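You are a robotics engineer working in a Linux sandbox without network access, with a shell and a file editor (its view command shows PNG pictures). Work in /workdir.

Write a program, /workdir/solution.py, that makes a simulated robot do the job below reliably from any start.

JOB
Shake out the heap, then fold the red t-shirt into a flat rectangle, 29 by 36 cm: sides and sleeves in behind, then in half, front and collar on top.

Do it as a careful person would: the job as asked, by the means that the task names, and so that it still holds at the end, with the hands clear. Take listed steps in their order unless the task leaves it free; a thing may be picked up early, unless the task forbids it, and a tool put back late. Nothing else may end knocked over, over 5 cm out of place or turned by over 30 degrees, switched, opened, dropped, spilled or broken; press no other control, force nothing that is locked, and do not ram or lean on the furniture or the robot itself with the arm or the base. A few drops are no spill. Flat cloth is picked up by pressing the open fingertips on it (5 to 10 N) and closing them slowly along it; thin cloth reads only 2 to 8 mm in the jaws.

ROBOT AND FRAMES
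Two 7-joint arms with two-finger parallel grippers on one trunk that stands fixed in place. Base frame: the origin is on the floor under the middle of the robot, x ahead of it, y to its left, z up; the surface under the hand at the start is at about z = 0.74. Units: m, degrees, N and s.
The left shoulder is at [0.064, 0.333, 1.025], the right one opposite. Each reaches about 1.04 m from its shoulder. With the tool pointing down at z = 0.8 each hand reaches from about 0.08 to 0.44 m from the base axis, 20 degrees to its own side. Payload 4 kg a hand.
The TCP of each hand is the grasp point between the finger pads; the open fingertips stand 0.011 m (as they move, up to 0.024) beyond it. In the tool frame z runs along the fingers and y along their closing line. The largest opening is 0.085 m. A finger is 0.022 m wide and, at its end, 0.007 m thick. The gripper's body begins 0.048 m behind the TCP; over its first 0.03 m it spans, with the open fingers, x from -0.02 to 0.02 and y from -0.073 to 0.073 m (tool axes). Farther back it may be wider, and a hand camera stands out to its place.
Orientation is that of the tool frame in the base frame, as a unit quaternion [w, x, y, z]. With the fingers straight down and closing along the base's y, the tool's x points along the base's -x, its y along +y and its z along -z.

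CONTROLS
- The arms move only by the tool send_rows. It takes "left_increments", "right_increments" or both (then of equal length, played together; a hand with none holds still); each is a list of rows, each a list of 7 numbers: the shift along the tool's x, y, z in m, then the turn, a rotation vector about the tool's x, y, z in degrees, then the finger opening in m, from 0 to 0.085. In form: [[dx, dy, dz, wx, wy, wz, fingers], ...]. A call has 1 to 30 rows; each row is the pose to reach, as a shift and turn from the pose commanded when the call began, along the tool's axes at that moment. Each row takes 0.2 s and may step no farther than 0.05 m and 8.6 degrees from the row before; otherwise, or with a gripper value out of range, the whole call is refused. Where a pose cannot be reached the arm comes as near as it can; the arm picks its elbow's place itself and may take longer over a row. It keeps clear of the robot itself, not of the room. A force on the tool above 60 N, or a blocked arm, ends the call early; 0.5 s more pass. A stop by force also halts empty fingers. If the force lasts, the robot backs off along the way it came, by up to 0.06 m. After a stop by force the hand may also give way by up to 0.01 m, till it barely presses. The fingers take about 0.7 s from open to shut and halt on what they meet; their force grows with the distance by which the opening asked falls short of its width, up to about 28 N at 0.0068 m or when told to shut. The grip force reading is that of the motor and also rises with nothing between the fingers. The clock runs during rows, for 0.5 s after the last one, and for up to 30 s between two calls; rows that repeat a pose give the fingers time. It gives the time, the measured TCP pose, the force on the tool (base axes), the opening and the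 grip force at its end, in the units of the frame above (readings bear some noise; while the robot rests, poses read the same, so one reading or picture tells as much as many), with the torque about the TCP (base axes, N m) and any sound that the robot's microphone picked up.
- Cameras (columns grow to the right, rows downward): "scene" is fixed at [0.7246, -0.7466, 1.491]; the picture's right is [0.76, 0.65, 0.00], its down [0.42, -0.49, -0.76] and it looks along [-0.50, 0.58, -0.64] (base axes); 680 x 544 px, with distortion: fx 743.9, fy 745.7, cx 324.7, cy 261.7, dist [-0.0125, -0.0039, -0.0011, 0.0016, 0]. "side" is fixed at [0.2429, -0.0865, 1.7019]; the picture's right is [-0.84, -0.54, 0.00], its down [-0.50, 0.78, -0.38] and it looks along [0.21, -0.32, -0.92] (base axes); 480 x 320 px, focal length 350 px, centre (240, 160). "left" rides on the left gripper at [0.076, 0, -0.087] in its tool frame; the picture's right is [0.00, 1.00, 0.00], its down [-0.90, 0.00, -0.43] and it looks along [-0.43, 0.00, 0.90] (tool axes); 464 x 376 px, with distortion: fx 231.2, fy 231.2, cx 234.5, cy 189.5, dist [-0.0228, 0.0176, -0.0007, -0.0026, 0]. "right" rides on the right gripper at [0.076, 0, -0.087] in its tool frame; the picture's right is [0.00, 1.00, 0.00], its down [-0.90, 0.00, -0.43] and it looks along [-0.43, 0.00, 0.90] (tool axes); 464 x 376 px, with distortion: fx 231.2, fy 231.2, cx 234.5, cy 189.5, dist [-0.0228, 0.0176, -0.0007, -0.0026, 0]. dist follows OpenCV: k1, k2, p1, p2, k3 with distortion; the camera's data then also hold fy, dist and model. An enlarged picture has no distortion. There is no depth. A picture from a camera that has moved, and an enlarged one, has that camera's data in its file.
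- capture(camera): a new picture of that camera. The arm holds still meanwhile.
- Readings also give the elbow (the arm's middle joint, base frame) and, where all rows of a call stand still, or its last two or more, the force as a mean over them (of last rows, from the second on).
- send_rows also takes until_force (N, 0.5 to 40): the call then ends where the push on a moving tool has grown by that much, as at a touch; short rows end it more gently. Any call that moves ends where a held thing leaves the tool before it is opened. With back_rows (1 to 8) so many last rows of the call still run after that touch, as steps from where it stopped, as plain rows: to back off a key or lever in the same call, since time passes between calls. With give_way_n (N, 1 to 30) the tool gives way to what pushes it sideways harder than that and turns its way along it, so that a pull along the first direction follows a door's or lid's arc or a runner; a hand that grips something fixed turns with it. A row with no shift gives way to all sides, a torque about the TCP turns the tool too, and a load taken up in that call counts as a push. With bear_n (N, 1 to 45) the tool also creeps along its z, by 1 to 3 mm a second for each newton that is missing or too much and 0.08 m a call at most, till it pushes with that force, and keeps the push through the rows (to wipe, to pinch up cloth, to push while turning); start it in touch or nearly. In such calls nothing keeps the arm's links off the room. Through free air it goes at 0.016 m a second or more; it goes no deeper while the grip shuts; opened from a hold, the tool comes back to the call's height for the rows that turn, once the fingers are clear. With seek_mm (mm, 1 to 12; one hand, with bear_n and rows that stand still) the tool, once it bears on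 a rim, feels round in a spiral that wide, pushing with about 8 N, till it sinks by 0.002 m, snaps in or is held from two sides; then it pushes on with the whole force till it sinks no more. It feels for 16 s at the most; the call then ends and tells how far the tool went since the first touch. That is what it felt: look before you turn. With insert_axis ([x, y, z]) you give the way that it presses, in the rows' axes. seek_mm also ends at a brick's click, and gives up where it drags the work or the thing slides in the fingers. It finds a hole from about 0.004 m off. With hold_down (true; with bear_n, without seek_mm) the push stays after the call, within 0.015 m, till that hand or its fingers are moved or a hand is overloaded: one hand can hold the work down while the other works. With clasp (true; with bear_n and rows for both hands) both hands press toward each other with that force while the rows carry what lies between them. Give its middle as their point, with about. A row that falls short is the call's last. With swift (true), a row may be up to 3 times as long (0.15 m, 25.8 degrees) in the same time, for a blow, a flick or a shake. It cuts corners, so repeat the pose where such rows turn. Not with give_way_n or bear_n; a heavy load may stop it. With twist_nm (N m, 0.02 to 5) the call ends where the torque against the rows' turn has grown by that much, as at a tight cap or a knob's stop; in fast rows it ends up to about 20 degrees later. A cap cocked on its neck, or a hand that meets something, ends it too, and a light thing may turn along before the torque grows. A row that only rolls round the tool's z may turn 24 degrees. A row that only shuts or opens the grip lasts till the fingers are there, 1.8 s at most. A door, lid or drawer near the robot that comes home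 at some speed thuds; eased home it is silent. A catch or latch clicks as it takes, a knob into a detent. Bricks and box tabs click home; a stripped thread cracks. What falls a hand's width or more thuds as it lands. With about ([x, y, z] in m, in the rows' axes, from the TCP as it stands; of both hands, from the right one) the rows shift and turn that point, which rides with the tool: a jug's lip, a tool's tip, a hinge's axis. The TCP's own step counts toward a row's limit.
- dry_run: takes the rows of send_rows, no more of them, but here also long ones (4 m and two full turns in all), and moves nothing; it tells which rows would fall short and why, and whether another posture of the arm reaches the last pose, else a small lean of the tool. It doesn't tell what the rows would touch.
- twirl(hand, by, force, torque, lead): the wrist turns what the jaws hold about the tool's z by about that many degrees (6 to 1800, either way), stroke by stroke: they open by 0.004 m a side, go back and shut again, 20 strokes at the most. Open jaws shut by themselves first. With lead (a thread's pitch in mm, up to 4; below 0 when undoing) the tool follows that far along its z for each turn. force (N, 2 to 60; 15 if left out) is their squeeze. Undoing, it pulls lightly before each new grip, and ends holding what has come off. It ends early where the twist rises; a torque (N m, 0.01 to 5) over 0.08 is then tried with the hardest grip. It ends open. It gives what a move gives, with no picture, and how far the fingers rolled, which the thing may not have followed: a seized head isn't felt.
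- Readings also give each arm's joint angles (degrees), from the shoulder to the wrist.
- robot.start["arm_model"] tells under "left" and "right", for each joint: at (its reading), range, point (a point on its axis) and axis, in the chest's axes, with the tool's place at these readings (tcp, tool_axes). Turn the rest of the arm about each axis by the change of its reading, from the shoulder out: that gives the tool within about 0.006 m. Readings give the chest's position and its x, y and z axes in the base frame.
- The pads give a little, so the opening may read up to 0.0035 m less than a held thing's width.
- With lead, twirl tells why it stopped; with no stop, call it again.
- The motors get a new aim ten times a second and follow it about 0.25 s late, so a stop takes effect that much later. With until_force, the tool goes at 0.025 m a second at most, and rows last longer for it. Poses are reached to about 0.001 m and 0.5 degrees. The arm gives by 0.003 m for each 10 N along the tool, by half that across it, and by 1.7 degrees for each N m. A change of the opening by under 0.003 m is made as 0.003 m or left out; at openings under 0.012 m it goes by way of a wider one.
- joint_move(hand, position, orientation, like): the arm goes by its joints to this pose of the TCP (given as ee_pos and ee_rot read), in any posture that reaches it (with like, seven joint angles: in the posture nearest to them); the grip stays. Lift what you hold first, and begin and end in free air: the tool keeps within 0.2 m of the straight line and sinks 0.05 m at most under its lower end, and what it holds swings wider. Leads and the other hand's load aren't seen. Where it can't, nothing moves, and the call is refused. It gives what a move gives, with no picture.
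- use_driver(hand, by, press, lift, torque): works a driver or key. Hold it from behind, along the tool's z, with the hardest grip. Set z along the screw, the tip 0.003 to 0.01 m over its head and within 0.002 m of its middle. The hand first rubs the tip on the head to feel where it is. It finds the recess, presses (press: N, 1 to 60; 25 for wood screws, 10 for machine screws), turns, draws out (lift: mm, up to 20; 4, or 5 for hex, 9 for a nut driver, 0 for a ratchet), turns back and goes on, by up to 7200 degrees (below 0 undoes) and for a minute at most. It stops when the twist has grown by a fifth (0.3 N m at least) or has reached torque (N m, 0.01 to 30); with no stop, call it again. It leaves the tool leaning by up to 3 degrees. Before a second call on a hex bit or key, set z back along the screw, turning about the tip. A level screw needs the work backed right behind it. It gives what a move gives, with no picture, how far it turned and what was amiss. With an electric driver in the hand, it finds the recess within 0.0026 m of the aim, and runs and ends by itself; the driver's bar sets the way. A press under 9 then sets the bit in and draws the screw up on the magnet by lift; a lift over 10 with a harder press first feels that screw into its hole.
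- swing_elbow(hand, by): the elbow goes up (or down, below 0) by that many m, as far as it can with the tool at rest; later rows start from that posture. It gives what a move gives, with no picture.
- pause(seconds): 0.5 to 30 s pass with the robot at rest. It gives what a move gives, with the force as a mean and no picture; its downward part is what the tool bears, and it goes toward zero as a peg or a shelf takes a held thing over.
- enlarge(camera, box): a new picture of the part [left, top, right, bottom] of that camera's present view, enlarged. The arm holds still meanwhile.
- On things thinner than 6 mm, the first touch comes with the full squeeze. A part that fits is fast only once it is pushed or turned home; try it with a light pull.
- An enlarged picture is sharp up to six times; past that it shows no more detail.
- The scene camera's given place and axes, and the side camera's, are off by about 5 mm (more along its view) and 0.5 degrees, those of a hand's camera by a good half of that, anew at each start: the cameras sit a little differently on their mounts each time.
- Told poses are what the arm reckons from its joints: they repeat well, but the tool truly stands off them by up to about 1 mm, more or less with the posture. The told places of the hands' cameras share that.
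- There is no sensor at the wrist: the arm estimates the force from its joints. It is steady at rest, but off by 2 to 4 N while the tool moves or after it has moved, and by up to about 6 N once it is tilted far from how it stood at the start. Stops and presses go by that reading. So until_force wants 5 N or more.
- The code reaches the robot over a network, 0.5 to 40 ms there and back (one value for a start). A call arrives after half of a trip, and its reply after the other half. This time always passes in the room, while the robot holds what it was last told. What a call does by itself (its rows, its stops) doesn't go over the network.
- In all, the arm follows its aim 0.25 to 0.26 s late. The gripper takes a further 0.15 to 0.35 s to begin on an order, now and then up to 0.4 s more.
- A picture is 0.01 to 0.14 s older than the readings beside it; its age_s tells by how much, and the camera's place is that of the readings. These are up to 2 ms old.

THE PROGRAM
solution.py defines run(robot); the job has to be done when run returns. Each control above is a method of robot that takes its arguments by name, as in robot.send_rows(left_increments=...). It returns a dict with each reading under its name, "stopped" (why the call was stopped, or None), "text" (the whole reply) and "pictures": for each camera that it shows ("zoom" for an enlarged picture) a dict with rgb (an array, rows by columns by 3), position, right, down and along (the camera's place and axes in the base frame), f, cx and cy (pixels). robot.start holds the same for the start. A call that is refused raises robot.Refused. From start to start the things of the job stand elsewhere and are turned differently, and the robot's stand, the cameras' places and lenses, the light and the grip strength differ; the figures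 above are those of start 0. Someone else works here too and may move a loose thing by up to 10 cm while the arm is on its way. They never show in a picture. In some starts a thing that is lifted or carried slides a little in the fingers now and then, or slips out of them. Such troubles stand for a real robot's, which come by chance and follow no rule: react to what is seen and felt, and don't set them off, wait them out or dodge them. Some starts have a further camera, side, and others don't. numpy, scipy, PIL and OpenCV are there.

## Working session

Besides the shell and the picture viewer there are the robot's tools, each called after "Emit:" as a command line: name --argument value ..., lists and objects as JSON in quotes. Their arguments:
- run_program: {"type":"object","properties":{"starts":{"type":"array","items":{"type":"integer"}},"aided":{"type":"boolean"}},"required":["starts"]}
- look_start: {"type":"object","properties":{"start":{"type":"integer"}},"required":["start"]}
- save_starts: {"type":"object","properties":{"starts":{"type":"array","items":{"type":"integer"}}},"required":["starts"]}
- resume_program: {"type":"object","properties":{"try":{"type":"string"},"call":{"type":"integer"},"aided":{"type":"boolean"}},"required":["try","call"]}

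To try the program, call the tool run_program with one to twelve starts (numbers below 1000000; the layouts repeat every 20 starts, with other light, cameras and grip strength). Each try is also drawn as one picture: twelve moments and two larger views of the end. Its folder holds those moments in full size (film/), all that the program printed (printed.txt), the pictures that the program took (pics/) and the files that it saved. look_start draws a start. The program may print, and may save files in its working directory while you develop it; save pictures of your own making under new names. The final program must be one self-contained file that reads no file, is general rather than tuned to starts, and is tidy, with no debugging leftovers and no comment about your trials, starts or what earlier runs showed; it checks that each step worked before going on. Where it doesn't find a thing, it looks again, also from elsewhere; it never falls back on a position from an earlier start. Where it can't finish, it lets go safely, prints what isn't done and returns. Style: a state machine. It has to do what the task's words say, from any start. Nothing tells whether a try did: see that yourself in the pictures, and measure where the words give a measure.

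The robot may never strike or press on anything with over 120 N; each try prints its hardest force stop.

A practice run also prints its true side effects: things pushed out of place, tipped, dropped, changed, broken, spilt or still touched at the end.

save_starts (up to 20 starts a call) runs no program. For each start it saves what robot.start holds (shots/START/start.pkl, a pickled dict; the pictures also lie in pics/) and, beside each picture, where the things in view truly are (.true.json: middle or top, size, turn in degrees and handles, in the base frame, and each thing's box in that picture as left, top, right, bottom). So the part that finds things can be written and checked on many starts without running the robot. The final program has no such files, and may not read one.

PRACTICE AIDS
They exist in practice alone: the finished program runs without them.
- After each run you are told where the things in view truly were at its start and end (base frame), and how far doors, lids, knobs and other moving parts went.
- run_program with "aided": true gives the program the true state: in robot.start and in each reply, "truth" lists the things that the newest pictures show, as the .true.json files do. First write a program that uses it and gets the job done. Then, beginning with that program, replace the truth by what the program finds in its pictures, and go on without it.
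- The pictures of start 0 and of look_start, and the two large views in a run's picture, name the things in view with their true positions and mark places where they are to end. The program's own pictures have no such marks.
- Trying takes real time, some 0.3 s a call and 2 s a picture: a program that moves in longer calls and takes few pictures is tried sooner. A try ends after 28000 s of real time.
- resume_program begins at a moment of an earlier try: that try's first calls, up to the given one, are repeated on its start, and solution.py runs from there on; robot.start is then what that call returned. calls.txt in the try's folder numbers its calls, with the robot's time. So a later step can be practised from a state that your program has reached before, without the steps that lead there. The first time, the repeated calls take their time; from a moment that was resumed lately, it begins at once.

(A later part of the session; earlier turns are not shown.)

View /workdir/view/c.jpg

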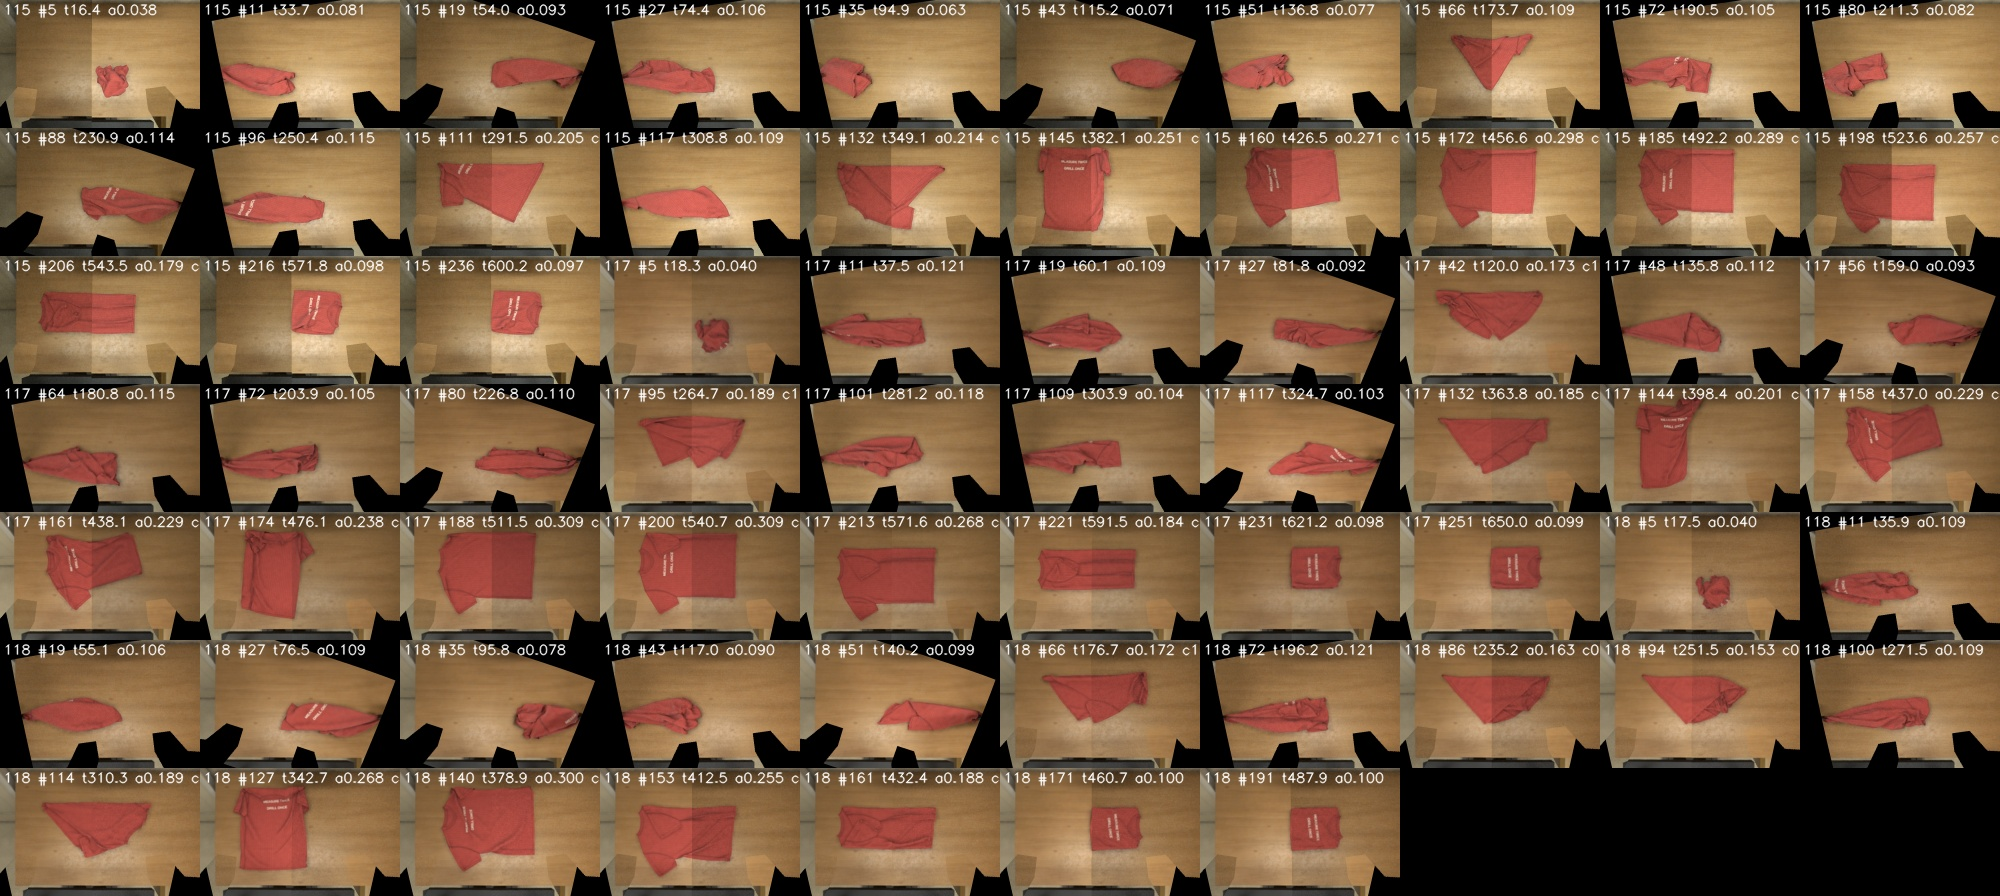

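View /workdir/view/a.jpg

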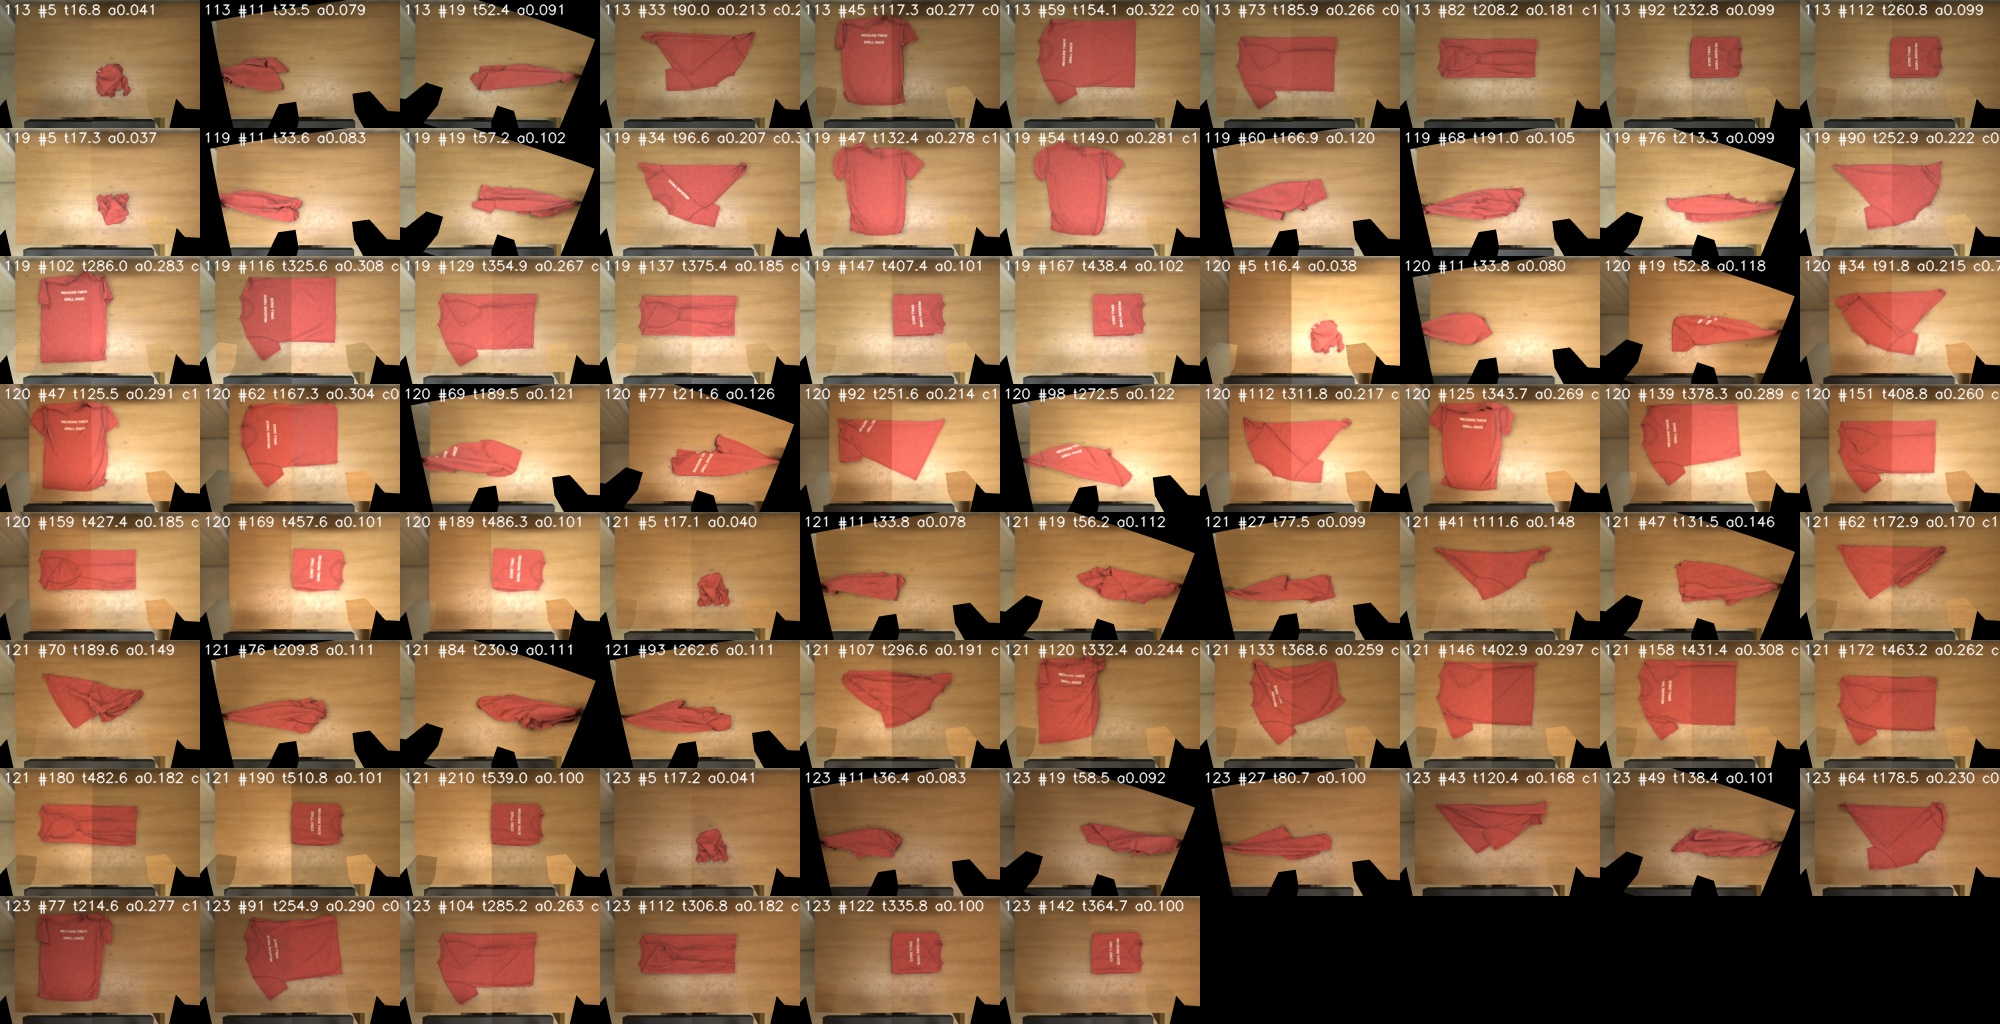

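```bash
cd /workdir && show(){ echo "$1: $(sed -n "$2,$3p" runs/028_start$1/calls.txt | awk '{printf "%s:%.1f:%s ", $1,$2-p,substr($4,1,2); p=$2}')"; }; show 118 86 94; show 119 47 54; show 120 62 69; show 121 62 70; show 121 84 93; python3 dev/rebuild.py 'runs/028_start1[12][246]' 200; cmp solution.py runs/028_start112/solution.py && echo final-is-validated
```

```text
118: 86:235.2:ca 87:2.7:se 88:6.1:se 89:1.4:se 90:1.5:se 91:1.3:se 92:3.3:se 93:0.0:ca 94:0.0:ca 
119: 47:132.4:ca 48:4.5:se 49:3.8:se 50:2.2:se 51:1.5:se 52:4.5:se 53:0.0:ca 54:0.1:ca 
120: 62:167.3:ca 63:3.3:se 64:6.1:se 65:1.4:se 66:3.7:se 67:2.9:se 68:4.8:se 69:0.0:ca 
121: 62:172.9:ca 63:2.9:se 64:6.1:se 65:1.5:se 66:1.7:se 67:1.3:se 68:3.2:se 69:0.0:ca 70:0.0:ca 
121: 84:230.9:ca 85:3.4:se 86:6.1:se 87:1.3:se 88:1.5:se 89:2.9:se 90:2.8:se 91:5.0:se 92:8.7:jo 93:0.0:ca 
final-is-validated
```

View /workdir/view/a.jpg

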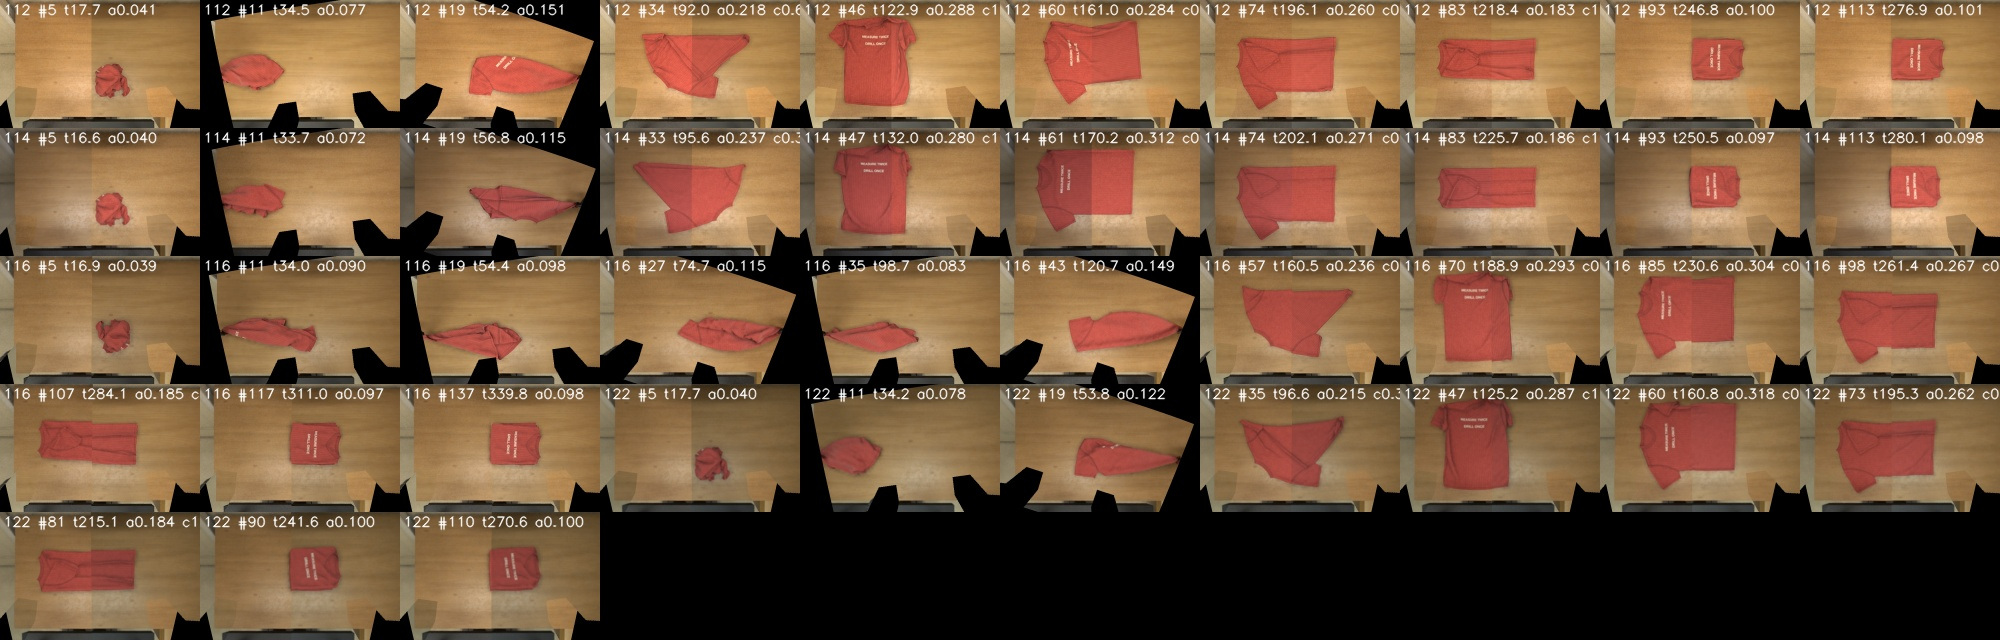

